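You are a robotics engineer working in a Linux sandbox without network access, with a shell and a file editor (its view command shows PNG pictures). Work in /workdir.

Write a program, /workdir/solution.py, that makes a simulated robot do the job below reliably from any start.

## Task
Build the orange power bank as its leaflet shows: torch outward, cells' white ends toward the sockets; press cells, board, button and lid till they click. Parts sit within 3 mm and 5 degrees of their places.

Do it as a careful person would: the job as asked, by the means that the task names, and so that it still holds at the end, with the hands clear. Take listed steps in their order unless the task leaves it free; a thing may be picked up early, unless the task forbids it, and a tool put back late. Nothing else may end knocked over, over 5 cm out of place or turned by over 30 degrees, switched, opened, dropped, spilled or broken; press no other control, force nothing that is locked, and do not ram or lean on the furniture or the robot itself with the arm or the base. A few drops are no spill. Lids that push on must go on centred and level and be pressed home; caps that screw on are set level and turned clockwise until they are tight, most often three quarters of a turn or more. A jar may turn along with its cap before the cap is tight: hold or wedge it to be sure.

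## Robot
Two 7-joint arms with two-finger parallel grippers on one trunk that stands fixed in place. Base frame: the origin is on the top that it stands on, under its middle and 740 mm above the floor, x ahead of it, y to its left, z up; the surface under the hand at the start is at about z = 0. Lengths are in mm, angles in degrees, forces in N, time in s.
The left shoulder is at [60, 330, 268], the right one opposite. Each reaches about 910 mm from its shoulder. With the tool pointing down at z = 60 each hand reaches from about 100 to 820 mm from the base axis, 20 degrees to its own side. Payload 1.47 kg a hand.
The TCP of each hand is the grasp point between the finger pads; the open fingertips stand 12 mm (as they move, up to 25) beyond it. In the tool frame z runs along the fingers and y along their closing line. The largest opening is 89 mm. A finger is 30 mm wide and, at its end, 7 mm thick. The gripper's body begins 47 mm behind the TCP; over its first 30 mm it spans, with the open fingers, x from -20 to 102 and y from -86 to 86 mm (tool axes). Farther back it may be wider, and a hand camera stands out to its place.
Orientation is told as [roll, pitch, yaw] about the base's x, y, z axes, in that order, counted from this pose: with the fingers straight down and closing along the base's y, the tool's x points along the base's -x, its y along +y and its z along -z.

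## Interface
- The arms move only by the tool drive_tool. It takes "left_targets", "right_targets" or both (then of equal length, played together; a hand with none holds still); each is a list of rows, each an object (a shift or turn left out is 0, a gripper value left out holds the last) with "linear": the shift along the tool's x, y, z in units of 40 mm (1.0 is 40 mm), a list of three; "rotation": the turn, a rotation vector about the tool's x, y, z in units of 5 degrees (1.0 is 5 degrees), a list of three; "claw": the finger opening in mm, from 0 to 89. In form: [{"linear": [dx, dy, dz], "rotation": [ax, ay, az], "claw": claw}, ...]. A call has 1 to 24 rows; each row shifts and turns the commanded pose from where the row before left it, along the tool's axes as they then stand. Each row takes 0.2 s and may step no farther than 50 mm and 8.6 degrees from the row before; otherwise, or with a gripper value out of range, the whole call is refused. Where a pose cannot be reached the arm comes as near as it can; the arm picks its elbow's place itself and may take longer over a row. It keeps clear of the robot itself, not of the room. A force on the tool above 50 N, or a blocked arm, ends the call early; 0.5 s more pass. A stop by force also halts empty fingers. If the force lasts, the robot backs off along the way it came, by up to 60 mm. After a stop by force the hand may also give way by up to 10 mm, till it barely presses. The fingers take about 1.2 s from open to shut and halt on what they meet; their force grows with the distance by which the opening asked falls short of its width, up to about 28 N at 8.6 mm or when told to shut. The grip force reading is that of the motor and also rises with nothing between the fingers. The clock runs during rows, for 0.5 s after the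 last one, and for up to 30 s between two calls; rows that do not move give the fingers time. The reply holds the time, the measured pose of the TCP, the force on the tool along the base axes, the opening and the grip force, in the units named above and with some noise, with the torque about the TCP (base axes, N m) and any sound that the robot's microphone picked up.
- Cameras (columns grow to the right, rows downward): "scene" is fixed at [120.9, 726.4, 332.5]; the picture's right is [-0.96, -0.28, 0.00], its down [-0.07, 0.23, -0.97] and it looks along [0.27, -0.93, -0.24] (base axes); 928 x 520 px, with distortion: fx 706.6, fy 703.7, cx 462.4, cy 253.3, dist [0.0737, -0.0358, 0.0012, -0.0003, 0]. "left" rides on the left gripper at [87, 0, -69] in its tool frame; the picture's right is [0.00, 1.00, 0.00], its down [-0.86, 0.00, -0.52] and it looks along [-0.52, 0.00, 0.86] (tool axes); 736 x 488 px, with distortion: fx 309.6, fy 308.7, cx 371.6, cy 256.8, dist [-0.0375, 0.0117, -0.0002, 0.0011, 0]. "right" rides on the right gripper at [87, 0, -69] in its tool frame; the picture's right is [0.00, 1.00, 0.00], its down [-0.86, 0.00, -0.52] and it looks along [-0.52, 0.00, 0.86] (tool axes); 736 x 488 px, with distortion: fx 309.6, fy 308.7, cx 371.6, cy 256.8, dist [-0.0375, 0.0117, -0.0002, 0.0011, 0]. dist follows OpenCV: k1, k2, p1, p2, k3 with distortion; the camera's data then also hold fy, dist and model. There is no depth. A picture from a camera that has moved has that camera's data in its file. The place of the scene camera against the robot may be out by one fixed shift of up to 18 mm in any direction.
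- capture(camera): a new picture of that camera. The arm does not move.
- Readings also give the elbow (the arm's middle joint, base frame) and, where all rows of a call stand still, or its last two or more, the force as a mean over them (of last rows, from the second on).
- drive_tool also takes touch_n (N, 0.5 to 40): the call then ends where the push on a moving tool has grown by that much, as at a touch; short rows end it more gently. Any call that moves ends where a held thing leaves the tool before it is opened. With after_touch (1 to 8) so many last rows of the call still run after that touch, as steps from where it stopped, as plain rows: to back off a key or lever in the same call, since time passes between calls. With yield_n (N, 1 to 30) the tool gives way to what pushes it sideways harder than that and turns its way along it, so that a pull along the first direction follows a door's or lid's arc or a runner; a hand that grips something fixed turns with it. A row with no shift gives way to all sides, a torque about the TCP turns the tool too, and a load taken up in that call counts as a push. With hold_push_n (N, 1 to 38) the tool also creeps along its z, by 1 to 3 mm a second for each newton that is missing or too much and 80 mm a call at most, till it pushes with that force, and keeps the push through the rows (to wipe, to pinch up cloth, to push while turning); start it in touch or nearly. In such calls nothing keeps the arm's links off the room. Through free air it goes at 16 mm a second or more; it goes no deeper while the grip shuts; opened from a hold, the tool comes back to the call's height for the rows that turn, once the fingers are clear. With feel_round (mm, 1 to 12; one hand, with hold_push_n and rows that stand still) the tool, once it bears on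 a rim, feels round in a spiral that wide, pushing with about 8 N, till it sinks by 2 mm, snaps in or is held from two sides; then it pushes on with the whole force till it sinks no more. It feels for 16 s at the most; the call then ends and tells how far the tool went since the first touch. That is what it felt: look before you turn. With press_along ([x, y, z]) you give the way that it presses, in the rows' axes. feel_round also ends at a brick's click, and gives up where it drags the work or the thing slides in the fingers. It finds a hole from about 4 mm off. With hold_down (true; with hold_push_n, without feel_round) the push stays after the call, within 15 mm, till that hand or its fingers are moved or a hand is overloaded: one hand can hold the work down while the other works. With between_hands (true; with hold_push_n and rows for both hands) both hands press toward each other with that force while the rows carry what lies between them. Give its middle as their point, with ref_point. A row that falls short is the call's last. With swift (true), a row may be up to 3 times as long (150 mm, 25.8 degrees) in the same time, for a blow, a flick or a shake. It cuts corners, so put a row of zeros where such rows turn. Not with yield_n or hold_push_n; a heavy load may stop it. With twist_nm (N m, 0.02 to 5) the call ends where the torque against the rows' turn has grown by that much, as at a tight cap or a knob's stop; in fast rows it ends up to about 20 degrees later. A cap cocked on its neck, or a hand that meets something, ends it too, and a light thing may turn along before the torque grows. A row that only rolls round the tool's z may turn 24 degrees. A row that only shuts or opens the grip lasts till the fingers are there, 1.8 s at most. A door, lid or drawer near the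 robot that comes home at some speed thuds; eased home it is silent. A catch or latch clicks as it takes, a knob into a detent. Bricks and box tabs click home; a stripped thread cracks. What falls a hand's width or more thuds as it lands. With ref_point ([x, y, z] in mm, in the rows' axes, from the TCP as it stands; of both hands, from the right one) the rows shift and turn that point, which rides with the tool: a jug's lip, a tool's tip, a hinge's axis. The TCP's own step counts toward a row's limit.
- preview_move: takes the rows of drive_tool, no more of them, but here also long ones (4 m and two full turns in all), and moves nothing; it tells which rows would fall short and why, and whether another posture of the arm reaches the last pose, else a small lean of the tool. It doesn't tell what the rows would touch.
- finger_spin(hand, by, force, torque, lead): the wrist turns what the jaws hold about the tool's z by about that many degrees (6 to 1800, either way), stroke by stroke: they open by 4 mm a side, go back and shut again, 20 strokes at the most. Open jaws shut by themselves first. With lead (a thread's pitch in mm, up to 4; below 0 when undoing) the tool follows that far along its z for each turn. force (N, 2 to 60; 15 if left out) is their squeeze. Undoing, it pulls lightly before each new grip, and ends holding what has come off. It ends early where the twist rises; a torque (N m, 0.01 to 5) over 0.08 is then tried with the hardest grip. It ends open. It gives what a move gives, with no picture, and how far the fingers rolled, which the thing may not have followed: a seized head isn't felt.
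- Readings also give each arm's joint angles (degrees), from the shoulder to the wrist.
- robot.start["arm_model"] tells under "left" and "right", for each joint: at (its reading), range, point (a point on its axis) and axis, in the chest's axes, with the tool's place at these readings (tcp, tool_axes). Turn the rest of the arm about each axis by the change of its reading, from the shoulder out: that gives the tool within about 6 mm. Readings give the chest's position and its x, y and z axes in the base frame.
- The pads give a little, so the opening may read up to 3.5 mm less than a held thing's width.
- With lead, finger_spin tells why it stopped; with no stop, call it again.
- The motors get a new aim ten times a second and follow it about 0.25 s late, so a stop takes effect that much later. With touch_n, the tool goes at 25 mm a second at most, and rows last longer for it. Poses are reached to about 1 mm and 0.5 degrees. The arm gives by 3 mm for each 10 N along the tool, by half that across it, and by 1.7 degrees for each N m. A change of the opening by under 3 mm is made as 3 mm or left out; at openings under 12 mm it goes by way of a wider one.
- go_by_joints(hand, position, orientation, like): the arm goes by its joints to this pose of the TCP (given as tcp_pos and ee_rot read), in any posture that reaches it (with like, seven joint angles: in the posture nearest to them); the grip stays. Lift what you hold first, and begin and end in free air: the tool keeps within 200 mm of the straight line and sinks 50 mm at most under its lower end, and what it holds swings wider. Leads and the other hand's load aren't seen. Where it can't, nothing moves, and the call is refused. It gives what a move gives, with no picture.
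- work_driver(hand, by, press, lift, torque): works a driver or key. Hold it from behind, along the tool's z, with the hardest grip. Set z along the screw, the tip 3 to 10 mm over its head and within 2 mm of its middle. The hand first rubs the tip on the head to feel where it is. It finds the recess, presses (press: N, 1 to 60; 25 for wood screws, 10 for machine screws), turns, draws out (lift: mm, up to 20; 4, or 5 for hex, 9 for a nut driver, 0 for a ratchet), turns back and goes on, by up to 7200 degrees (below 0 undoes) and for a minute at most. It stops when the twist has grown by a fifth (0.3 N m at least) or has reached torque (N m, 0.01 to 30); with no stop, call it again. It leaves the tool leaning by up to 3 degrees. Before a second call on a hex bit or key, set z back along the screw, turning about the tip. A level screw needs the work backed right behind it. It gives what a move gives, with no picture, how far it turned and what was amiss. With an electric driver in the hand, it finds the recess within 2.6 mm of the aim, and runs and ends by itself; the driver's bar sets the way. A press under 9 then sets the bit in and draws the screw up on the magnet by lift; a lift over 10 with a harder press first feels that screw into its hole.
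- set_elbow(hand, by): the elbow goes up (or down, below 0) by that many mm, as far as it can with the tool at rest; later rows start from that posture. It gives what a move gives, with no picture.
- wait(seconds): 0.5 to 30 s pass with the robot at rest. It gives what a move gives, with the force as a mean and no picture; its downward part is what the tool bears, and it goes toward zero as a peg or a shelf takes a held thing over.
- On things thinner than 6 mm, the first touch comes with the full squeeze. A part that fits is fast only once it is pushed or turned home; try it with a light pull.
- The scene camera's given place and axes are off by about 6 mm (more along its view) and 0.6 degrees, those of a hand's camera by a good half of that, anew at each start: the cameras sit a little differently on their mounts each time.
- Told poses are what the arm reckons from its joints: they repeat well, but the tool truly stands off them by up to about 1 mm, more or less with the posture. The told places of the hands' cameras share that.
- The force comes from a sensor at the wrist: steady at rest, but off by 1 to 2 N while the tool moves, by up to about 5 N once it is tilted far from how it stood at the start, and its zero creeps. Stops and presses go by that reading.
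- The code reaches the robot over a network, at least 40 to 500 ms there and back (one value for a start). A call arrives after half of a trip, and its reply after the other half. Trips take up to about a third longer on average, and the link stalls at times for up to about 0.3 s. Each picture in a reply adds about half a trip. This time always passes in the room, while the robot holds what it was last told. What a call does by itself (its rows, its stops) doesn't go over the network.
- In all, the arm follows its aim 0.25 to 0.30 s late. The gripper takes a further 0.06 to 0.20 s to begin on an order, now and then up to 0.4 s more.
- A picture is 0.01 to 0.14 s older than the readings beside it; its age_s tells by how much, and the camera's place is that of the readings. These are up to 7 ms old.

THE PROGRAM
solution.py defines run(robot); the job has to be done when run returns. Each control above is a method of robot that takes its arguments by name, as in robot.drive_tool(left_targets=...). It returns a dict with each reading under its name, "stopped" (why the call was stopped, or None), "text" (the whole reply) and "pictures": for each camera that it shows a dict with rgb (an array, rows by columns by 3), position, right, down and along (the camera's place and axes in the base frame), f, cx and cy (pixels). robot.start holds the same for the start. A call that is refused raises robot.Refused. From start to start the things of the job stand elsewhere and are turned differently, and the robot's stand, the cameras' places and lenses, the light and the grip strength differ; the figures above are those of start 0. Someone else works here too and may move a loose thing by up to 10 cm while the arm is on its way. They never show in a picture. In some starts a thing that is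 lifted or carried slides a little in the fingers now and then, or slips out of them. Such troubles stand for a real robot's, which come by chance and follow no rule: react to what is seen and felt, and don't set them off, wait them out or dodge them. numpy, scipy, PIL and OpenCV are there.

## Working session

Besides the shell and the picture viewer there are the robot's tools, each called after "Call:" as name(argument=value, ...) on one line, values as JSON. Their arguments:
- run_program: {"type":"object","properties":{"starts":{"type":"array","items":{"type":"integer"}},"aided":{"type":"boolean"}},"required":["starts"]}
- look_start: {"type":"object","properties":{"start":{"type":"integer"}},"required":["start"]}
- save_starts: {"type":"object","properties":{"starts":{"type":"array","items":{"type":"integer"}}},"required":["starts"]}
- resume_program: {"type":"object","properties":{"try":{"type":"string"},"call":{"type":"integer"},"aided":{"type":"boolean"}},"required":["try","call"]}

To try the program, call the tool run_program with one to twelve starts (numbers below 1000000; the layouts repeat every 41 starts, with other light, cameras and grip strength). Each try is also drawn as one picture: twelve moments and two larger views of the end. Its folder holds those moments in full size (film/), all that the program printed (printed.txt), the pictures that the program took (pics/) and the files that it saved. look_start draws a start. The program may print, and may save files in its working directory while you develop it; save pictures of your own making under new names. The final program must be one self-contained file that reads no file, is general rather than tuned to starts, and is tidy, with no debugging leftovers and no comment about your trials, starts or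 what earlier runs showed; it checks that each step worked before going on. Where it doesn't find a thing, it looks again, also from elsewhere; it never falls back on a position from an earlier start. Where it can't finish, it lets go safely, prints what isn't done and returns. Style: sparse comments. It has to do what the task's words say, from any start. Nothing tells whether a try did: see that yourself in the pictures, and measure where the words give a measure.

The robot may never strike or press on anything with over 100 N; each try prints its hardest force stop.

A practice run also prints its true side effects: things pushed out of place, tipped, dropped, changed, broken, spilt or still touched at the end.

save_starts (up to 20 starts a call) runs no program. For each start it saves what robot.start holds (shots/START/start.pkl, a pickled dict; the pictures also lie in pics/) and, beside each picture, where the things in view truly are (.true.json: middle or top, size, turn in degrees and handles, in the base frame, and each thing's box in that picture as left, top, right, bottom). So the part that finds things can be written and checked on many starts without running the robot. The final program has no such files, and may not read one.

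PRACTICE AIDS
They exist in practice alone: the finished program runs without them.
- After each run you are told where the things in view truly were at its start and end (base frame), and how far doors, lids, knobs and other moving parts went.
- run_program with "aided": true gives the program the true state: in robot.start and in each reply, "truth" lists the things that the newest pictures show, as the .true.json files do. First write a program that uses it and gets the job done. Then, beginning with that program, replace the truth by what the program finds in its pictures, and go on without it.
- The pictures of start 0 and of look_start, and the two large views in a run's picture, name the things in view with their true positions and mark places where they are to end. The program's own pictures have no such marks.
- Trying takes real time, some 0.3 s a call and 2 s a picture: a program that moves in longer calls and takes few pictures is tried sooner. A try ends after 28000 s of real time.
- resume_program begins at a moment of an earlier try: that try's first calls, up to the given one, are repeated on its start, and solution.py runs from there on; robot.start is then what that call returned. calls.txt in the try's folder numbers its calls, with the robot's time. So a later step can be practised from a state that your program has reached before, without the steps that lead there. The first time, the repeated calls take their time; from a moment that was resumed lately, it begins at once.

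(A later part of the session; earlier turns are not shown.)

```bash
cd /workdir; cat src/d_parts.py; cat dev/dev.py; cat dev/lib.py | head -120; cat dev/show.sh
```

```text
# ---------------------------------------------------------------- parts (x runs from the torch to the sockets)

RIM, FLOOR, PEDESTAL = 11.35, 2.25, 9.1
SLOTS = {"torch plate": -90.45, "contact plate": -16.82, "socket plate": 90.45}
BAYS = (-53.05, 19.45)
LANE = 11.12
CELL_RADIUS, BUTTON_X, BOARD_X = 9.25, 63.07, 71.57
LEAN = 15  # of the hand, to lay a cell in beside its neighbour
STEEP = 57  # of the hand, to take a lying part so that it can be stood up
SIDES = (-1, 1)


def tip_of(opening):
    """How far the fingertips stand beyond the TCP."""
    return np.sqrt(55 ** 2 - (opening / 2 - 9) ** 2) - 30.04


FINGER_SEAT = twist(np.array([0.42, 0.05, -0.55, 0.06, -0.57, 0.02]))


@functools.lru_cache(40)
def finger_shape(opening):
    tip, half = tip_of(opening), opening / 2 + 0.15
    solids, links = [], []
    for s in SIDES:
        solids += [slab((tip - 38.3, tip - 0.3), (-15.1, 15.1), 4.1, (s * half, s * (half + 1.75)), 1, "black", 3),
                   slab((tip - 40, tip), (-16, 16), 3.1, (s * (half + 1.75), s * (half + 6.75)), 1, "black", 3),
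                   box((-7.6, 7.6), (s * (half + 6.75), s * (half + 13.85)), (tip - 10.65, tip - 60), "black")]
        links += [box((-20, 18.5), (s * (half + 3), s * (half + 30)), (tip - 38, tip - 80)),
                  box((-20, 18.5), (s * (half - 1), s * (half + 45)), (tip - 46, tip - 80))]
    return Shape(solids, 1.5, links)


def shell_shape():
    inner = (-20.75, 20.75)
    solids = [box((-94, 94), inner, (0, FLOOR)), box((55.05, 86.1), (-15, 15), (0, PEDESTAL))]
    for s in SIDES:
        solids += [box((-94, 94), (s * 20.75, s * 23.2), (0, RIM)), box((s * 92.2, s * 94), inner, (0, 5.2))]
        solids += [box((t * 92.2, t * 94), (s * 18.1, s * 20.75), (0, RIM)) for t in SIDES]
        y, z = s * 11.35, (1, FLOOR + 0.12)
        for plus, minus in ((-31, -77.15), (41.5, -4.65)):
            solids += [box((plus - 6.55, plus + 6.55), (y - 1.3, y + 1.3), z, "ink"),
                       box((plus - 1.3, plus + 1.3), (y - 6.55, y + 6.55), z, "ink"),
                       box((minus - 4.27, minus + 4.27), (y - 1.3, y + 1.3), z, "ink")]
    ribs = (((-88.7, -86.1), RIM), ((-20, -18.5), 10), ((-15.13, -13.6), 10), ((52.5, 55.05), RIM), ((86.1, 88.7), PEDESTAL))
    solids += [box(x, inner, (0, top)) for x, top in ribs]
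    solids += [box(x, (-1.5, 1.5), (0, RIM)) for x in ((-86.1, -20), (-13.6, 52.5))]
    tabs = [box(x, (s * 6, s * 16), (4, 16)) for x in ((-86.4, -85.6), (52.2, 53.2)) for s in SIDES]
    return Shape(solids, 2.5, tabs)


def lid_shape():
    solids = [box((-94, 94), (-23.2, 23.2), (12.6, 15)), drum(6.88, (14, 15.1), 2, "ink", (BUTTON_X, 0))]
    for s in SIDES:
        solids += [box((-94, 94), (s * 20.75, s * 23.2), (0, 12.6)), box((s * 92.2, s * 94), (-18.1, 18.1), (9, 12.6))]
        solids += [box((t * 92.2, t * 94), (s * 18.1, s * 20.75), (0, 12.6)) for t in SIDES]
    return Shape(solids, 2.0)


def plate_shape(paint):
    return Shape([Solid([(-20.27, 0), (20.27, 0), (20.27, 19.1), (18.37, 21), (-18.37, 21), (-20.27, 19.1)], -1.24, 1.24, 0, paint)], 1.0)


SHAPES = {
    "shell": shell_shape(), "lid": lid_shape(),
    "torch plate": plate_shape("white"), "contact plate": plate_shape("blue"), "socket plate": plate_shape("black"),
    "cell": Shape([drum(CELL_RADIUS, (-32, 21.2), 0, "green"), drum(CELL_RADIUS + 0.1, (21.2, 32), 0, "white")], 1.5),
    "board": Shape([box((-15.5, 13.6), (-19.5, 19.5), (0, 1.55), "red"), box((-12.05, -4.95), (-3.5, 3.5), (1, 3.6), "ink"),
                    box((-12.9, -6.2), (9.15, 15.8), (1, 5.5), "ink")]
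                   + [box((0.1, 15), (s * 2.46, s * 15.5), (1.5, 8.2), "ink") for s in SIDES], 1.0),
    "button": Shape([drum(6.1, (0, 13.5), 2, "yellow")], 1.5),
    "pad": Shape([box((-32, 32), (-19.5, 19.5), (0, 3), "grey")], 1.5),
    "cell rest": Shape([box((-30, 30), (-75, 75), (0, 4), "white")], 3.0, [box((s * 20, s * 27), (-69, 69), (0, 6.5)) for s in SIDES]),
    "plate rest": Shape([box((-52, 52), (-26, 26), (0, 4), "grey")]
                        + [box((x - 4, x + 4), (-23, 23), (0, 10), "grey") for x in (-38, 0, 38)], 3.0),
    "board rest": Shape([box((-24, 24), (-28, 28), (0, 3), "white"), box((-12, 12), (-15, 15), (0, 12.5), "white")], 3.0),
    "pad rest": Shape([box((-35, 35), (-52, 52), (0, 3), "white")]
                      + [box((-29, 29), (y - 14, y + 14), (0, 12.5), "white") for y in (-31, 31)], 3.0),
    "arm base": Shape([drum(65, (0, 14), 2, "white"), drum(54, (0, 300), 2, "white")], 50.0),
    "mast": Shape([drum(54, (0, 70), 2, "grey")], 50.0),
}

# A part that has fallen over is a kind of its own, with z up. It is righted, or brought a step nearer to that,
# by a turn that takes its -x end down; a part that is let go short of level drops the rest of the way.
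HALF_TURN = flat(0, 0, 0, 180)
PLATE_LAID = frame((-10.5, 0, 1.24), turn_about(1, 90))
Fallen = collections.namedtuple("Fallen", "part laid turn marks")
FALLEN = {
    "lying torch plate": Fallen("torch plate", PLATE_LAID, 90, [drum(6.3, (2, 2.6), 2, "ink", (3, 0)), drum(4.6, (2, 2.9), 2, "yellow", (3, 0))]),
    "prone torch plate": Fallen("torch plate", PLATE_LAID @ HALF_TURN, 90, []),
    "lying contact plate": Fallen("contact plate", PLATE_LAID, 90, [box((-2.3, 7.6), (s * 6.1, s * 16.1), (2, 2.6), "ink") for s in SIDES]),
    "lying socket plate": Fallen("socket plate", PLATE_LAID, 90, [box((-2, 4.2), (s * 2.2, s * 15.7), (2, 2.6), "ink") for s in SIDES]),
    "prone board": Fallen("board", frame((0, 0, 8.2), turn_about(1, 180)), 108, []),
    "lying button": Fallen("button", frame((-6.75, 0, 6.1), turn_about(1, 90)), 78, []),
    "upturned button": Fallen("button", frame((0, 0, 13.5), turn_about(1, 180)), 66, []),
}
SHAPES.update((kind, Shape([solid.moved(f.laid) for solid in SHAPES[f.part].solids] + f.marks, 1.0)) for kind, f in FALLEN.items())
ROUND_TOPPED = Shape([drum(radius, span, 0, "yellow", (0, 6.1)) for radius, span in ((6.1, (-6.75, 5.6)), (5.1, (5.6, 6.75)))], 0.7)
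ON_END = frame((0, 10.5, 20.27), turn_about(0, 90))


# ---------------------------------------------------------------- grasps

class Grasp:
    """The tool's pose in a part's frame. Those that are not direct serve only to bring a part to a better spot.

    With a probe, the fingers go up to that much deeper, till they touch what the part lies on."""

    def __init__(self, width, tips, yaw, shift=0.0, lean=0.0, direct=True, price=0.0, probe=0.0, aside=0.0):
        corner = 12.5 * abs(np.sin(np.radians(lean)))
        self.tips = frame((shift, 0, tips + corner)) @ down(0, 0, 0, yaw) @ frame((aside, 0, 0), turn_about(1, lean))
        self.pose = self.tips @ frame((0, 0, -tip_of(width)))
        self.width, self.direct, self.probe = width, direct, probe
        self.price = price + abs(lean) + 0.04 * lean ** 2


def grasps_of(kind):
    ways, leans = (0, 180), (0, -12, 12, -24, 24)
    if kind in SLOTS:
        return [Grasp(2.5, tips - abs(lean) / 20, yaw, 0, lean, price=10 * (tips - 11)) for tips in (11, 14) for yaw in (-90, 90) for lean in leans]
    if kind == "lying button":
        return [Grasp(12.2, 2.8, 0, -4, STEEP)] + [
            Grasp(width, 2, yaw + way, 0, lean, False, abs(aside), 0, aside + 6 * np.sign(lean))
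            for width, yaw in ((12.2, 0), (13.5, 90)) for way in ways for lean in leans for aside in ((0, 4 * np.sign(lean)) if lean else (0, -9, 9))]
    if kind == "upturned button":
        return [Grasp(12.2, 2.8, 0, -6, STEEP)] + [Grasp(12.2, 5.5, yaw, 7.5, 0, False) for yaw in ways]
    if kind in FALLEN:
        long, short, shift = (39, 30, 2.5) if kind == "prone board" else (40.5, 21, -1.5)
        return ([Grasp(long, 3.5, 0, shift, STEEP, probe=4.5)]
                + [Grasp(width, 2.8, yaw + way, 0, lean, False, abs(aside), 4.5, aside + 12.5 * np.sign(lean))
                   for width, yaw, reach in ((long, 0, 6), (short, 90, 14)) for way in ways
                   for lean in (0, -15, 15, -30, 30, 45) for aside in (0, -reach, reach)])
    if kind == "cell":
        return ([Grasp(18.5, -2.2, yaw, shift, 0, price=abs(shift)) for yaw in ways for shift in (0, -13, 13)]
                + [Grasp(18.5, -6, yaw, shift, lean, False, abs(shift)) for yaw in ways for shift in (0, -24, 24)
                   for lean in (0, -18, 18, -32, 32)]
                + [Grasp(64, -5, yaw, 0, lean, False, 10 + abs(aside), 0, aside) for yaw in (-90, 90)
                   for lean, aside in ((0, 0), (0, -9), (0, 9), (-25, 0), (25, 0), (-25, -12), (25, 12))])
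    if kind == "board":
        return ([Grasp(31, 3, yaw, -0.7, lean, lean == 0) for yaw in ways for lean in (0, -10, 10)]
                + [Grasp(31, 5, yaw, shift, 0, False, 20) for yaw in ways for shift in (-0.7, 11, 18)]
                + [Grasp(31, 2.5, yaw, 7.5, lean, False, 0, 0, 9 * np.sign(lean)) for yaw in ways for lean in (-20, 20, -32, 32)]
                + [Grasp(30.5, 2.3, yaw, 0, 0, False, 60 + abs(aside), 4.5, aside) for yaw in (-90, 90) for aside in (0, -12, 12)])
    if kind == "button":
        return ([Grasp(12.2, 5.5, yaw, 7.5) for yaw in ways]
                + [Grasp(12.2, 2.5, 0, 0, lean, False) for lean in (0, -18, 18, -32, 32, 45)])
    if kind == "pad":
        return ([Grasp(39, -3 - abs(lean) / 20, 0, 0, lean) for lean in leans]
                + [Grasp(39, 2.8, 0, shift, 0, True, 60 + abs(shift), 5) for shift in (0, -14, 14)]
                + [Grasp(64, 2.8, 90, 0, 0, False, 70 + abs(aside), 5, aside) for aside in (0, -10, 10)])
    return ([Grasp(46.4, 3, yaw, shift, lean, price=abs(shift)) for yaw in ways for shift in (0, -30, 30) for lean in leans]
            + [Grasp(46.4, tips, yaw, shift, 0, False, abs(shift) + 4 * tips) for tips in (6, 10) for yaw in ways
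               for shift in (0, -50, 50, -72, 72) if kind == "lid"])


POINTING = [Grasp(0, 0, yaw, 0, lean) for lean in (0, -12, 12, -24, 24) for yaw in (0, 180)]


def twins_of(kind):
    """Turns that leave a part looking the same, each with a price."""
    if kind == "cell":
        return [(frame(rot=turn_about(0, a)), 2 * abs(a)) for a in (0, -8, 8, -LEAN, LEAN)]
    turns = range(0, 360, 30) if kind in ("button", "upturned button") else (0, 180) if kind == "pad" else (0,)
    return [(flat(0, 0, 0, a), 0) for a in turns]


class Thing:
    """A stray thing may lean on others. Sure is the weight of what has shown which way round it lies."""

    def __init__(self, kind, pose, stray=False, sure=0.05):
        self.kind, self.pose, self.stray, self.sure, self.shape = kind, pose, stray, sure, SHAPES[kind]
        self.part = FALLEN[kind].part if kind in FALLEN else kind

    def play(self, shift, height, turn):
        """How far off the pose may be, along and about its own axes."""
        half = np.ptp(self.shape.corners, axis=0) / 2
        lean = np.minimum(3 * height, 100 * height / half[[1, 0]]) if self.stray else (0, 4 * (self.kind in SLOTS) + (self.kind == "cell"))
        spin = (0, 1, 1) if self.kind in ("cell", "lying button") else self.part != "button"
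        return np.r_[shift, shift, height, np.maximum(np.r_[lean, turn] * spin, 0.02)]

    def foot(self, pose):
        """The middle of the edge that is lowest in this pose."""
        return self.shape.corners[np.argmin(apply(pose, self.shape.corners)[:, 2])] * [1, 0, 1]

    def standing(self):
        turn = frame(rot=turn_about(1, -FALLEN[self.kind].turn))
        return turn @ frame(-self.foot(turn))

    def put_at(self, pose):
        """The thing as it is after it has been let go in this pose."""
        if self.kind not in FALLEN or tilt_of(pose) < 45:
            return Thing(self.kind, pose, sure=self.sure)
        thing = Thing(self.part, pose @ FALLEN[self.kind].laid)
        if self.kind == "upturned button":
            thing = Thing("lying button", thing.pose @ inv(FALLEN["lying button"].laid), sure=1)
        foot, yaw = thing.foot(thing.pose), np.degrees(np.arctan2(-thing.pose[0, 1], thing.pose[1, 1]))
        thing.pose = flat(*apply(thing.pose, foot)[:2], 0, yaw) @ flat(-foot[0], 0)
        return thing


FIXTURES = [Thing("mast", flat(0, 0))] + [Thing("arm base", flat(*SHOULDER[hand][:2])) for hand in HANDS]


class Load:
    """A part in a hand; the offset is its pose in the tool's frame."""

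    def __init__(self, hand, thing, grasp, offset, width):
        self.hand, self.thing, self.grasp, self.offset, self.width = hand, thing, grasp, offset, width

    def balls(self):
        corners = self.thing.shape.corners
        low, high = corners.min(0), corners.max(0)
        spots = [(x, y, low[2] + 4) for x in np.linspace(low[0] + 4, high[0] - 4, 4) for y in (low[1] + 4, high[1] - 4)]
        return [(*p, 5) for p in apply(self.offset, spots)]

    def gone(self, width, grip):
        return width < self.width - min(4, 0.5 * self.width) or grip < 0.8


STEPS = ([(kind, flat(x, 0, FLOOR)) for kind, x in SLOTS.items()]
         + [("cell", flat(x, s * LANE, FLOOR + CELL_RADIUS + 0.2)) for x in BAYS for s in SIDES]
         + [("board", flat(BOARD_X, 0, PEDESTAL)), ("button", flat(BUTTON_X, 0, PEDESTAL + 3.6))]
         + [("pad", flat(x, 0, FLOOR + 2 * CELL_RADIUS + 0.2)) for x in BAYS] + [("lid", flat(0, 0, RIM))])
MISTAKES = {"shell": [HALF_TURN], "cell": [flat(-10.8, 0, 0, 180)]}  # poses that look much alike from afar
RESTING = {"cell": CELL_RADIUS}
RACK = {"torch plate": flat(-38, 0, 4), "contact plate": flat(0, 0, 4), "socket plate": flat(38, 0, 4)}
RESTING_PADS = [Thing("pad", flat(0, 31 * s, 13)) for s in SIDES]
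PRESS_SPOTS = {"cell": [(x, 0, CELL_RADIUS) for x in (0, 0, 1, 12, -12)], "board": [(x, 0, 8.2) for x in (0, -8, 4)],
               "button": [(0, 0, 13.5)] * 2, "lid": [(x, 0, 15) for x in (0, -45, 35)]}

# entry: height over its seat at which a part meets the shell. proud: how far it may stand up when let go.
# slide: the least shift in the fingers that the camera can tell. leeway: how far off it may lie before it is pressed.
Manner = collections.namedtuple("Manner", "entry proud slide leeway nudges")
ROUND_ABOUT = [(0, 0), (0, 0), (1.2, 0), (-1.2, 0), (0, 1.2), (0, -1.2), (2.4, 0), (-2.4, 0)]
ALONG_SLOT = [(0, 0), (0, 3), (0, -3), (0, 0), (0, 6), (0, -6)]
ALONG_BAY = [(0, 0), (1.3, 0), (-1.3, 0), (2.8, 0), (-2.8, 0), (0, 0)]
MANNERS = {kind: Manner(RIM - FLOOR + 2, 5, 3, 3, ALONG_SLOT) for kind in SLOTS}
MANNERS.update(cell=Manner(RIM - FLOOR, 5.5, 2, 4, ALONG_BAY), board=Manner(3.5, 6.3, 2.2, 2.2, ROUND_ABOUT),
               button=Manner(2, 7, 2.5, 2.3, ROUND_ABOUT), pad=Manner(1, 4, np.inf, 2, ROUND_ABOUT),
               lid=Manner(14.5, 2.8, 0.8, 3, [(0, 0), (0, 0), (0, 0.6), (0, -0.6)]))
import pickle, time, traceback
np.set_printoptions(precision=2,suppress=True,linewidth=200)
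SKIP=('head pan','left_','right_','clock','chest','left joints','right joints','hardest','stops so','taken')
class Spy:
    def __init__(s,r): s.r=r; s.start=r.start; s.Refused=r.Refused; s.n=0; s.out=open('log.txt','w'); s.truth=r.start.get('truth',[])
    def __getattr__(s,n):
        f=getattr(s.r,n)
        def g(**k):
            try: o=f(**k)
            except s.Refused as e:
                s.out.write(f'REFUSED {n} {k} {e}\n'); raise
            s.n+=1
            if n=='capture': s.truth=o.get('truth',[])
            h=k.get('hand') or ('left' if 'left_targets' in k else 'right' if 'right_targets' in k else None)
            extra=[l for l in o['text'].split('\n') if not l.startswith(SKIP)]
            line=f"#{s.n} {n} {h} {({a:b for a,b in k.items() if 'targets' not in a and a not in ('hand','position','orientation','like')})}"
            if h and 'clock' in o and n!='preview_move': line+=f" t={o['clock']} p={o[h+'_tcp_pos']} r={o[h+'_ee_rot']} F={o[h+'_ft_force']} M={o[h+'_moment']} w={o[h+'_width']} g={o[h+'_grasp_force']} q={o[h+'_joint angles']}"
            if 'like' in k: line+=f" dq={np.abs(np.array(k['like'])-o[h+'_joint angles']).max():.1f} like={np.round(k['like'],1).tolist()}"
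            line+=f' {extra}' if extra else ''
            s.out.write(line+'\n'); s.out.flush()
            odd=[e for e in extra if not any(w in e for w in ('as much as was asked','every row is in reach','heard: snap'))]
            if odd and n!='capture': s.out.write(f'ODD #{s.n} {n} {h} {odd}\n')
            return o
        return g
NAMES={'bank shell':'shell','bank lid':'lid','torch plate':'torch plate','contact plate':'contact plate','socket plate':'socket plate','battery cell':'cell','red power board':'board','push button':'button','grey foam pad':'pad','cell rest':'cell rest','plate rest':'plate rest','board rest':'board rest','pad rest':'pad rest'}
def true_things(truth):
    out=[]
    for t in truth:
        k=[v for n,v in NAMES.items() if n in t['name']]
        if k: out.append((Thing(k[0],flat(*t['centre'][:2],t['centre'][2]+.25 if k[0]=='cell' else t['foot_top_z'][0],t['yaw'])),t['tilt']))
    return out
class Dev(Builder):
    def __init__(s,robot):
        super().__init__(Spy(robot)); s.meta={}; s.t0=time.time(); Chart.note=lambda c,*a:s.note(*a)
    def say(s,*a):
        s.robot.out.write('>> #%d '%s.robot.n+' '.join(str(x) for x in a)+'\n'); s.robot.out.flush()
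    tilts={}; verbose=False
    def watch(s,reply):
        T=reply.get('truth',[]); sh=[t for t in T if 'bank shell' in t['name']]
        if not sh: return
        S=flat(*sh[0]['centre'][:2],0,sh[0]['yaw']); out=''
        for kind,x in list(SLOTS.items())+[('bank lid',0)]:
            for t in T:
                if kind in t['name']:
                    p=apply(inv(S@flat(x,0)),t['centre']); out+=' %s %+.1f %+.1f z%d t%d'%(kind.split()[kind=='bank lid'][:2],p[0],p[1],p[2],t['tilt'])
                    if kind in SLOTS and norm(p[:2])<6 and p[2]<16 and abs(t['tilt']-s.tilts.get(kind,0))>2:
                        s.tilts[kind]=t['tilt']; s.say('TILT',kind,t['tilt'],'x%+.1f'%p[0],'step',len(s.fitted),'shell tilt',sh[0]['tilt'])
        if s.verbose or len(s.fitted)>=11: s.say('TRUE',sh[0]['centre'],sh[0]['tilt'],out)
    def read(s,reply):
        load=s.load; s.watch(reply)
        try: super().read(reply)
        finally:
            if load:
                tool=s.pose(load.hand); T=[t for t in reply.get('truth',[]) if any(n in t['name'] and v==load.thing.part for n,v in NAMES.items())]
                if T:
                    t=min(T,key=lambda t:norm(np.array(t['centre'])-tool[:3,3])); v=np.r_[apply(inv(tool),t['centre']),0*t['tilt']]
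                    if not hasattr(load,'v'): load.v=v
                    if norm(v-load.v)>2.1 and norm((v-load.v)[:3])<40: s.say('SLIDE',load.thing.kind,v-load.v,'w',s.width(load.hand)); load.v=v
    def look(s,hand):
        sh=super().look(hand); sh.n=s.robot.n
        s.meta[s.robot.n]=dict(room=(s.room.front,s.room.mat_right) if s.room else (511,-420),hand=hand,tcp=s.pose(hand)[:3,3],opening=s.width(hand),mount=s.mount.get(hand),truth=s.robot.truth,
            things=[(t.kind,t.pose) for t in (s.around() if s.shell else [])],load=s.load and (s.load.thing.kind,s.load.offset),fits=[])
        return sh
    def note(s,what,kind,a=None,b=None,c=None):
        if what in('find','confirm','hunt'): s.robot.out.write('   %s %s %.2f %.2f %s\n'%(what,kind,a,b,c[:3,3])); return
        if what=='plan':
            s.say(what,kind,*((a.hand,'cost %.0f price %.0f'%(a.cost,a.grasp.price),a.thing.pose[:2,3],'lift',a.put.lift) if a.hand else ('none',))); return
        if not isinstance(a,np.ndarray): s.say(what,kind,*[np.round(x,2) if isinstance(x,float) else x for x in (a,b,c) if x is not None]); return
        tr=''
        if what in('sight','shell','load','check','pads'):
            s.meta[max(s.meta)]['fits'].append((what,kind or 'shell',a,b))
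            T=[t for t in true_things(s.robot.truth) if t[0].kind==(FALLEN[kind].part if kind in FALLEN else kind or 'shell')]
            if T:
                t,tilt=min(T,key=lambda t:norm(t[0].pose[:3,3]-b[:3,3])); tr='| true-fit %s %.0f tilt %s'%((t.pose[:3,3]-b[:3,3]).round(1),wrap(yaw_of(t.pose)-yaw_of(b)),tilt)
        s.say(what,kind,untwist(inv(a)@b),np.round(c,2) if isinstance(c,float) else c,tr)
    until=None
    def advance(s,trouble):
        if s.until and len(s.fitted)>=s.until: raise Trouble('until')
        if not trouble and s.shell and s.todo:
            pickle.dump((s.mount,s.hand,[[(t.kind,t.pose) for t in L] for L in (s.loose,s.rests.values(),s.fitted,[s.shell])],(s.room.front,s.room.mat_right)),open('state%d.pkl'%len(s.fitted),'wb'))
            s.say('==== STEP',len(s.fitted),s.todo[0][0],'real %.0fs'%(time.time()-s.t0))
        super().advance(trouble)
    drops=()
    def take(s,plan):
        super().take(plan); i=len(s.fitted)
        if i in s.drops and plan.thing.kind!='shell':
            s.drops=[d for d in s.drops if d!=i]; h=plan.hand; u=s.dice.uniform()
            if u<0.3: s.line(h,raised(s.aim[h],-s.dice.uniform(0,15))); how='pick'
            else:
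                q0=s.joints(h); way=find_way(s.room,h,q0,plan.put.posture,s.joints(other(h)),s.bulk(h),s.dice,(),()); f=min(1,(u-0.3)/0.6)*(len(way)-1); k=min(int(f),len(way)-2)
                s.travel(h,way[k]+(f-k)*(way[k+1]-way[k])); how='way %.2f'%(f/(len(way)-1))
            load,s.load=s.load,None; s.drive(h,[{'claw':plan.grasp.width+5},{},{},{},{}]); P=s.pose(h)
            T=[t for t in s.state.get('truth',[]) if any(n in t['name'] and v==load.thing.part for n,v in NAMES.items())]
            t=min(T,key=lambda t:norm(np.array(t['centre'])-P[:3,3]),default=None)
            s.say('DROP',load.thing.kind,how,P[:3,3].round(),t and (t['centre'],t['tilt']))
            raise Slipped(load.thing.part,P@load.offset)
    def restore(s,f):
        s.mount,s.hand,L,c=pickle.loads(bytes.fromhex(EMBEDS[min(EMBEDS,key=lambda t:min(norm(np.array(t)-s.state[h+'_tcp_pos']) for h in HANDS))] if 'EMBEDS' in globals() else EMBED)); s.loose,s.rests,s.fitted,(s.shell,)=[[Thing(*t) for t in l] for l in L]; s.room=Room(c); s.rests={t.kind:t for t in s.rests}
        s.todo=[st for st in STEPS if not any(t.kind==st[0] and norm((t.pose-st[1])[:3,3])<1 for t in s.fitted)]; s.stale=False
    def final(s):
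        T=s.state.get('truth',[]); sh=[t for t in T if 'bank shell' in t['name']]
        if not sh: return 'no truth'
        S=flat(*sh[0]['centre'][:2],0,sh[0]['yaw']); out=[]
        for kind,seat in STEPS:
            c=[t for t in T if any(n in t['name'] and v==kind for n,v in NAMES.items()) and norm(apply(inv(S@seat),t['centre'])[:2])<10]
            out.append(kind[:2]+(' %.1f/%.0f'%(norm(apply(inv(S@seat),c[0]['centre'])[:2]),max(abs(wrap(c[0]['yaw']-sh[0]['yaw'],{'pad':180,'button':1,'contact plate':180,'socket plate':180}.get(kind,360))),c[0]['tilt']*(kind!='cell'))) if c else ' ?'))
        return ' '.join(out)
    def finish(s):
        pickle.dump(s.meta,open('meta.pkl','wb'))
def attempt(B,state=None,drops=(),seed=0,until=None):
    B.drops=drops; B.dice=np.random.default_rng(seed+int(abs(B.state['left_tcp_pos'][0]*10)))
    try:
        if state: B.restore(state)
        B.until=until
        B.build()
        print('DONE',B.final())
    except Trouble as e: print('TROUBLE',e)
    except Exception: print(traceback.format_exc()[-900:])
    finally: B.withdraw(); B.finish()
def from_meta(B):
    m=pickle.loads(bytes.fromhex(EMBED)); h=m['hand']; B.mount[h]=m['mount']; B.hand=h; B.room=Room(m['room'])
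    things=[Thing(*t) for t in m['things']]; i=[t.kind for t in things].index('shell'); B.shell=things[i]
    for w,k,a,b in m['fits']:
        if w=='shell': B.shell.pose=level(b)
    B.fitted=[Thing(*s) for s in STEPS[:len(things)-i-1]]; B.loose=[t for t in things[:i] if 'rest' not in t.kind and t.kind not in('mast','arm base')]; B.rests={t.kind:t for t in things[:i] if 'rest' in t.kind}
    if m['load']:
        k,off=m['load']; B.load=Load(h,Thing(k,B.pose(h)@off),min(grasps_of(k),key=lambda g:norm(untwist(g.pose@off))),off,B.width(h))
    return h
def extra(B): return [l for l in B.state['text'].split('\n') if not l.startswith(SKIP)]
import pickle,glob,json,sys,time
for f in ('a_kin','c_see','d_parts'): exec(open(f'/workdir/src/{f}.py').read())
np.set_printoptions(precision=2,suppress=True,linewidth=200)
def load(f,mount=None):
    p=pickle.load(open(f,'rb')); s=p['state']
    h=min(HANDS,key=lambda h:norm(np.array(s[h+'_tcp_pos'])-p['position']))
    sh=Shot(p,s[h+'_tcp_pos'],s[h+'_width'],NOMINAL_MOUNT if mount is None else mount); sh.hand=h; sh.name=f; sh.state=s
    return sh
def ortho(shot,T,x,y,z,res):
    a,b=np.meshgrid(np.arange(x[0],x[1],res)+res/2,np.arange(y[1],y[0],-res)-res/2)
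    uv=shot.pixels(apply(T,np.stack([a,b,a*0+z],-1))).astype('f4')
    return np.clip(cv2.remap(shot.rgb,uv,None,cv2.INTER_CUBIC),0,255).astype('u1')
def save(f,im): cv2.imwrite(f,np.ascontiguousarray(im[...,::-1]))
def grid(im,x,y,res,step=10):
    im=np.ascontiguousarray(im)
    for v in np.arange(np.ceil(x[0]/step)*step,x[1],step):
        c=int((v-x[0])/res); cv2.line(im,(c,0),(c,8),(255,255,0)); cv2.putText(im,'%d'%v,(c-8,22),0,.4,(255,255,0))
        for w in np.arange(np.ceil(y[0]/step)*step,y[1],step): cv2.circle(im,(c,int((y[1]-w)/res)),1,(255,255,0),-1)
    for w in np.arange(np.ceil(y[0]/step)*step,y[1],step):
        r=int((y[1]-w)/res); cv2.line(im,(0,r),(8,r),(255,255,0)); cv2.putText(im,'%d'%w,(10,r+4),0,.4,(255,255,0))
    return im
def overlay(shot,items,sc=3,crop=None,gam=1.0):
    pts=[]
    for shape,pose in items:
        i,uv,n,rim=visible_edges(shot,shape,pose); pts.append(uv)
    al=np.vstack(pts)
    if crop is None: crop=np.r_[np.maximum(al.min(0)-15,0),np.minimum(al.max(0)+15,shot.size)].astype(int)
    x0,y0,x1,y1=crop
    im=cv2.resize((255*(shot.rgb[y0:y1,x0:x1]/255)**gam).astype('u1'),None,fx=sc,fy=sc,interpolation=cv2.INTER_CUBIC)
    for k,uv in enumerate(pts):
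        for u in uv: cv2.circle(im,tuple((((u-[x0,y0]+.5)*sc-.5)*16).astype(int).tolist()),14,[(0,255,0),(255,0,255),(255,255,0),(0,255,255)][k%4],-1,cv2.LINE_AA,4)
    return im
def montage(ims,W=1560):
    rows=[];cur=[]
    for im in ims:
        if cur and sum(i.shape[1] for i in cur)+im.shape[1]>W: rows.append(cur);cur=[]
        cur.append(im)
    rows.append(cur); R=[]
    for r in rows:
        h=max(i.shape[0] for i in r); R.append(np.hstack([cv2.copyMakeBorder(i,0,h-i.shape[0],0,2,0) for i in r]))
    w=max(r.shape[1] for r in R)
    return np.vstack([cv2.copyMakeBorder(r,0,2,0,w-r.shape[1],0) for r in R])
def runof(r): return sorted(glob.glob('/workdir/runs/%03d_*'%int(r)))[0]
def shots_of(r):
    d=runof(r); meta=pickle.load(open(d+'/meta.pkl','rb')); files=sorted(glob.glob(d+'/pics/*.png'),key=lambda f:int(f.split('/')[-1].split('_')[0]))[-len(meta):]
    return {n:(f,m) for f,(n,m) in zip(files,sorted(meta.items()))}
def shot_from(f,m):
    p=json.load(open(f[:-4]+'.json')); p['rgb']=cv2.imread(f)[...,::-1]
    sh=Shot(p,m['tcp'],m['opening'],NOMINAL_MOUNT if m['mount'] is None else m['mount']); sh.blinds=[(finger_shape(round(sh.opening)),sh.tool@FINGER_SEAT,1.0)]; sh.m=m; sh.hand=m['hand']
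    return sh
def runof(r): return sorted(glob.glob('/workdir/runs/%03d_*'%int(r)))[0] if str(r).isdigit() else '/workdir/runs/'+r
show () 
{ 
    awk -v a=$2 -v b=$3 '{n=($1==">>"||$1=="ODD")?substr($2,2)+0:substr($1,2)+0; if (n>=a&&n<=b&&$1!="ODD"&&$2!="capture"&&$2!="preview_move") print}' runs/$1/log.txt | sed -E 's/ +/ /g; s/ M=\[[^]]*\]//; s/ q=\[[^]]*\]//; s/ like=\[[^]]*\]//' | cut -c1-${W:-230}
}
```

```bash
cd /workdir; cat src/c_see.py
```

```text
# ---------------------------------------------------------------- shapes

class Solid:
    """A convex prism: an anticlockwise outline drawn out along one axis."""

    def __init__(self, outline, low, high, axis=2, paint="orange", smooth=False):
        outline, n = np.asarray(outline, float), len(outline)
        order = np.argsort([(axis + 1) % 3, (axis + 2) % 3, axis])
        side = unit(np.roll(outline, -1, 0) - outline)
        self.corners = np.vstack([np.c_[outline, np.full(n, h)] for h in (low, high)])[:, order]
        self.normals = np.vstack([np.c_[side[:, 1], -side[:, 0], np.zeros(n)], -UP, UP])[:, order]
        self.offsets = (self.corners @ self.normals.T).max(0)
        self.paint = paint
        self.edges = []
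        for i in range(n):
            j = (i + 1) % n
            self.edges += [(i, j, i, n, False), (n + i, n + j, i, n + 1, False), (j, n + j, i, j, smooth)]

    def moved(self, T):
        solid = copy.copy(self)
        solid.corners, solid.normals = apply(T, self.corners), self.normals @ T[:3, :3].T
        solid.offsets = (solid.corners @ solid.normals.T).max(0)
        return solid


def box(x, y, z, paint="orange"):
    (x0, x1), (y0, y1) = sorted(x), sorted(y)
    return Solid([(x0, y0), (x1, y0), (x1, y1), (x0, y1)], min(z), max(z), 2, paint)


def drum(radius, span, axis, paint, centre=(0, 0), sides=24):
    a = np.linspace(0, 2 * np.pi, sides, endpoint=False)
    return Solid(radius * np.c_[np.cos(a), np.sin(a)] + centre, *sorted(span), axis, paint, smooth=True)


def slab(u, v, cut, span, axis, paint, facets=1):
    """A rectangle with its corners cut or rounded, drawn out along an axis."""
    outline = []
    for k, centre in enumerate([(u[1] - cut, v[1] - cut), (u[0] + cut, v[1] - cut), (u[0] + cut, v[0] + cut), (u[1] - cut, v[0] + cut)]):
        a = np.radians(90 * k + np.linspace(0, 90, facets + 1))
        outline += list(centre + cut * np.c_[np.cos(a), np.sin(a)])
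    return Solid(outline, *sorted(span), axis, paint, smooth=facets > 1)


class Shape:
    """Solids, with points along those of their edges that can show. Blinds only hide."""

    def __init__(self, solids, spacing=2.0, blinds=()):
        self.solids = solids
        every = list(solids) + list(blinds)
        self.normals = np.vstack([s.normals for s in every])
        self.offsets = np.concatenate([s.offsets for s in every])
        self.firsts = np.cumsum([0] + [len(s.offsets) for s in every[:-1]])
        self.corners = np.vstack([s.corners for s in solids])
        self.hull = np.vstack([s.corners for s in every])
        rows, base = [], 0
        for k, s in enumerate(solids):
            for a, b, f, g, smooth in s.edges:
                count = max(1, int(round(norm(s.corners[a] - s.corners[b]) / spacing)))
                rows += [(base + a, base + b, self.firsts[k] + f, self.firsts[k] + g, smooth, k, (i + 0.5) / count) for i in range(count)]
            base += len(s.corners)
        rows = np.array(rows)
        a, b, f, g = rows[:, :4].astype(int).T
        points = self.corners[a] + rows[:, 6:] * (self.corners[b] - self.corners[a])
        beside = [self.distance(points + 0.08 * (p * self.normals[f] + q * self.normals[g])) < 0 for p, q in ((1, -1), (-1, 1), (1, 1))]
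        keep = ~np.any(beside, 0)
        self.ends, self.share, self.points = np.c_[a, b][keep], rows[keep, 6:], points[keep]
        self.tangents = unit(self.corners[b] - self.corners[a])[keep]
        self.faces = np.stack([self.normals[f], self.normals[g]], 1)[keep]
        self.smooth = rows[keep, 4] > 0
        self.paints = np.array([s.paint for s in solids])[rows[keep, 5].astype(int)]

    def distance(self, points):
        return np.maximum.reduceat(points @ self.normals.T - self.offsets, self.firsts, 1).min(1)

    def hides(self, eye, points, margin=-0.05):
        """Whether the shape, grown by the margin, stands between the eye and each point."""
        out = (points @ self.normals.T - self.offsets - margin).astype(np.float32)
        rate = ((eye - points) @ self.normals.T).astype(np.float32)
        rate[rate == 0] = 1e-6
        t = -out / rate
        enter = np.maximum.reduceat(np.where(rate < 0, t, 0), self.firsts, 1)
        leave = np.minimum.reduceat(np.where(rate > 0, t, 1), self.firsts, 1)
        return (enter < leave).any(1)


# ---------------------------------------------------------------- cameras

NOMINAL_MOUNT = frame((86.8, 0, -68.8), turn_about(1, -31.15) @ turn_about(2, 90))


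def sample(image, uv):
    grid = uv.reshape(len(uv), -1, 2).astype(np.float32)
    return cv2.remap(image, grid, None, cv2.INTER_LINEAR, borderMode=cv2.BORDER_REPLICATE).reshape(uv.shape[:-1] + (3,))


class Shot:
    """A hand camera's picture, with the tool's pose and opening as it was taken."""

    def __init__(self, picture, tcp, opening, mount):
        self.rgb = np.asarray(picture["rgb"], np.float32)
        axes = Rotation.from_matrix(np.array([picture[k] for k in ("right", "down", "along")], float).T).as_matrix()
        self.tool = frame(tcp, axes @ NOMINAL_MOUNT[:3, :3].T)
        self.camera = self.tool @ mount
        self.opening = opening
        self.focal = np.array([picture["f"], picture.get("fy", picture["f"])], float)
        self.centre = np.array([picture["cx"], picture["cy"]], float)
        self.dist = np.array(picture.get("dist", np.zeros(5)), float)
        self.size = np.array(self.rgb.shape[1::-1])
        self.blinds = []

    def among(self, things, margin=0.25):
        shot = copy.copy(self)
        shot.blinds = self.blinds + [(thing.shape, thing.pose, margin) for thing in things]
        return shot

    def pixels(self, points):
        c = (points - self.camera[:3, 3]) @ self.camera[:3, :3]
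        x, y = np.moveaxis(np.clip(c[..., :2] / np.maximum(c[..., 2:], 1), -2.5, 2.5), -1, 0)
        k1, k2, p1, p2, k3 = self.dist
        r = np.minimum(x * x + y * y, 3)
        gain = 1 + r * (k1 + r * (k2 + r * k3))
        return np.stack([x * gain + 2 * p1 * x * y + p2 * (r + 2 * x * x),
                         y * gain + p1 * (r + 2 * y * y) + 2 * p2 * x * y], -1) * self.focal + self.centre

    def colours(self, uv):
        return sample(self.rgb, uv)

    def shows(self, points):
        uv = self.pixels(points)
        seen = ((uv > 4) & (uv < self.size - 5)).all(1)
        for shape, pose, margin in self.blinds:
            back = inv(pose)
            seen[seen] = ~shape.hides(apply(back, self.camera[:3, 3]), apply(back, points[seen]), margin)
        return seen


# ---------------------------------------------------------------- fitting

HUES = {"orange": (50, 17), "red": (27, 15), "yellow": (80, 16), "green": (168, 24), "blue": (258, 17), "mat": (220, 18)}

TONES = {"chalk": (75, 110, 900, 999), "foam": (45, 60, 100, 125), "soot": (-9, 0, 55, 75)}  # greys, where the mat shows 90


def ramp(value, low, high):
    return np.clip((value - low) / (high - low), 0, 1)


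def likeness(rgb, paint):
    """How well colours go with a paint, from 0 to 1, in light or shade."""
    r, g, b = np.moveaxis(rgb, -1, 0)
    total = r + g + b + 30
    u, v = (r - g) / total, ((r + g) / 2 - b) / total
    chroma = np.hypot(u, v)
    if paint in HUES:
        hue, spread = HUES[paint]
        return ramp(chroma, 0.06, 0.13) * ramp(np.abs(wrap(np.degrees(np.arctan2(v, u)) - hue)), 1.3 * spread, 0.7 * spread)
    if paint == "black":
        return ramp(total, 260, 150)
    if paint in TONES:
        return ramp(chroma, 0.16, 0.09) * np.interp(rgb.mean(-1), TONES[paint], (0, 1, 1, 0))
    return ramp(chroma, 0.16, 0.09) if paint in ("white", "grey") else np.ones_like(total)


def visible_edges(shot, shape, pose):
    """The edge points in view: their indices, pixels, outward normals and whether they are on the outline."""
    eye = apply(inv(pose), shot.camera[:3, 3])
    sight = unit(eye - shape.points)
    facing = (shape.faces * sight[:, None]).sum(2)
    rim = facing.min(1) <= 0
    index = np.flatnonzero((facing.max(1) > 0) & (rim | ~shape.smooth) & (np.abs((sight * shape.tangents).sum(1)) < 0.95))
    index = index[~shape.hides(eye, shape.points[index])]
    index = index[shot.shows(apply(pose, shape.points[index]))]
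    points = shape.points[index]
    side = unit(np.cross(sight[index], shape.tangents[index]))
    side *= np.where((side * shape.faces[index].sum(1)).sum(1) < 0, -1, 1)[:, None]
    uv, ahead, aside = (shot.pixels(apply(pose, p)) for p in (points, points + 0.1 * shape.tangents[index], points + 0.1 * side))
    normal = unit(ahead - uv)[:, ::-1] * [1, -1]
    normal *= np.where((normal * (aside - uv)).sum(1) < 0, -1, 1)[:, None]
    return index, uv, normal, rim[index] & ~shape.hides(eye, eye + 3 * (points + 0.7 * side - eye))


def edge_evidence(shot, shape, pose, reach):
    """Per edge point: how it moves across its edge with the pose, and places and strengths of edges near it."""
    index, uv, normal, outline = visible_edges(shot, shape, pose)
    keep = outline | (shape.paints[index] != "black")
    index, uv, normal, outline = index[keep], uv[keep], normal[keep], outline[keep]
    steps = np.arange(-reach - 2, reach + 2.1, 0.5)
    if len(index) < 4:
        return np.zeros((0, 6)), *np.zeros((2, 0, len(steps) - 8)), np.zeros(0)
    along = normal[:, None, None, ::-1] * [1, -1] * np.arange(-2.5, 3)[:, None]
    colours = shot.colours(uv[:, None, None] + steps[:, None, None] * normal[:, None, None] + along).mean(2)
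    slope = norm(colours[:, 2:] - colours[:, :-2])
    left, mid, right = slope[:, 2:-4], slope[:, 3:-3], slope[:, 4:-2]
    top = (mid > left) & (mid >= right)
    places = steps[4:-4] + top * 0.25 * (left - right) / np.minimum(left - 2 * mid + right, -1e-9)
    inside, outside = colours[:, :-8], colours[:, 8:]
    contrast = (0.6 * mid + 0.15 * norm(outside - inside)) / (colours[:, 4:-4].mean(2) + 30)
    lighter = (inside - outside).sum(2) / ((inside + outside).sum(2) + 60)
    fitting = np.ones(top.shape)
    for paint in set(shape.paints[index]):
        rows = shape.paints[index] == paint
        near, far = likeness(inside[rows], paint), likeness(outside[rows], paint)
        if paint == "black":
            step = near * ramp(-lighter[rows], 0, 0.1)
        elif paint == "white":
            step = near * np.maximum(ramp(lighter[rows], -0.02, 0.08), 1 - far)
        else:
            step = near * (1 - (0.75 if paint in HUES else 0.3) * far)
        fitting[rows] = np.where(outline[rows, None], step, np.maximum(near, far))
    strength = top * contrast ** 2 / (contrast ** 2 + 0.1 ** 2) * (0.08 + 0.92 * fitting)
    moved = [shot.pixels(apply(pose @ twist(0.01 * d), shape.points[index])) for d in np.eye(6)]
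    return ((np.array(moved) - uv) * normal).sum(2).T / 0.01, places, strength, np.where(outline, 1.0, 0.5)


def best_offset(J, strength, weight, sigma, reach):
    """Searches the prior's range for the twist that brings most points onto edges."""
    rng = np.random.default_rng(1)
    leverage = (J @ np.linalg.inv(J.T @ J / len(J) + np.diag(1 / sigma ** 2)) * J).sum(1)
    some = np.argsort(rng.uniform(size=len(J)) / (leverage + 1e-6))[:300]
    weight = weight * (leverage + 0.5) ** (0.8 if len(J) <= 300 else 0.4)
    J, strength, weight = J[some], strength[some], weight[some]
    tries = np.vstack([np.zeros(6), 1.2 * sigma * rng.normal(size=(900, 6))])
    blur = max(reach / 6, 1.5)
    while True:
        kernel = np.exp(-0.5 * (np.arange(-6 * blur, 6 * blur + 0.1) / (2 * blur)) ** 2)
        spread = ndimage.grey_dilation(np.log(strength + 1e-3), structure=np.log(kernel)[None], mode="constant", cval=-9)
        cell = np.clip(np.rint(2 * (tries @ J.T + reach)), 0, strength.shape[1] - 1).astype(int)
        score = np.exp(spread)[np.arange(len(J)), cell] @ weight / weight.sum() - 0.006 * ((tries / sigma) ** 2).sum(1)
        best = tries[np.argsort(-score)[:30]]
        if blur <= 1.0:
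            return best[0]
        jitter = np.linalg.cholesky(np.linalg.inv(J.T @ J / len(J) / (0.6 * blur) ** 2 + np.diag(4 / sigma ** 2)))
        tries = np.vstack([best, np.repeat(best, 15, 0) + rng.normal(size=(450, 6)) @ jitter.T])
        blur = max(1.0, np.round(1.3 * blur) / 2)


def outline_misfit(shot, shape, pose):
    """How badly a shape's outline suits a picture, whatever its exact place in it."""
    J, places, strength, weight = edge_evidence(shot, shape, pose, 3)
    rows = (weight == 1) & (strength.max(1) > 0.3)
    if rows.sum() < 20:
        return 1.0
    A, offsets = np.c_[J[rows][:, [0, 1, 2, 5]], np.ones(rows.sum())], places[rows, strength[rows].argmax(1)]
    miss = np.zeros(len(A))
    for _ in range(3):
        trust = 1 / np.hypot(1, 2 * miss)
        miss = offsets - A @ np.linalg.lstsq(A * trust[:, None], offsets * trust, rcond=None)[0]
    return np.log1p((miss / 0.3) ** 2).mean()


def fit(views, guess, sigma, search=True):
    """The pose near the guess whose edges suit the (shot, shape) views best, and the share of edges found.

    sigma says how far off the guess may be, along and about its own axes."""
    sigma, x = np.array(sigma, float), np.zeros(6)
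    reach, share = 3, 0.0
    if search:
        J = np.vstack([edge_evidence(shot, shape, guess, 0)[0] for shot, shape in views])
        reach = int(np.clip(2.5 * np.percentile(norm(J * sigma), 80), 4, 40)) if len(J) else 4
    for stage in range(4):
        found = [edge_evidence(shot, shape, guess @ twist(x), reach) for shot, shape in views]
        J, places, strength, weight = (np.concatenate(part) for part in zip(*found))
        if len(J) < 8:
            return guess, 0.0
        if search and stage == 0:
            x, reach = best_offset(J, strength, weight, sigma, reach), 4
            continue
        trust = np.concatenate([np.full(len(f[0]), min(1.0, 70 / max(len(f[0]), 1))) for f in found])
        step = np.zeros(6)
        for blur in ((1.6, 1.3, 1.1), (1.2, 1.0, 0.9), (0.9, 0.8, 0.8))[max(stage - 1, 0)]:
            pull = strength * np.exp(-0.5 * ((places - (J @ step)[:, None]) / blur) ** 2)
            total = pull.sum(1)
            w = trust * total / (total + 0.3)
            target = (pull * places).sum(1) / (total + 1e-9)
            step = np.linalg.solve((J.T * w) @ J + np.diag(1 / sigma ** 2), (J.T * w) @ target - x / sigma ** 2)
        x = x + step
        share = ramp(total, 0.05, 0.4) @ weight / weight.sum()
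    return guess @ twist(x), share


def fit_lengthwise(views, guess, sigma):
    """A long thing's sides suit it however far it has slid, so a poor fit is tried again from either end."""
    pose, share = fit(views, guess, sigma)
    rivals = [fit(views, guess @ flat(shift, 0), sigma) for shift in (-7, 7) if share < 0.87]
    return max([(pose, share)] + [rival for rival in rivals if rival[1] > share + 0.1], key=lambda found: found[1])
```

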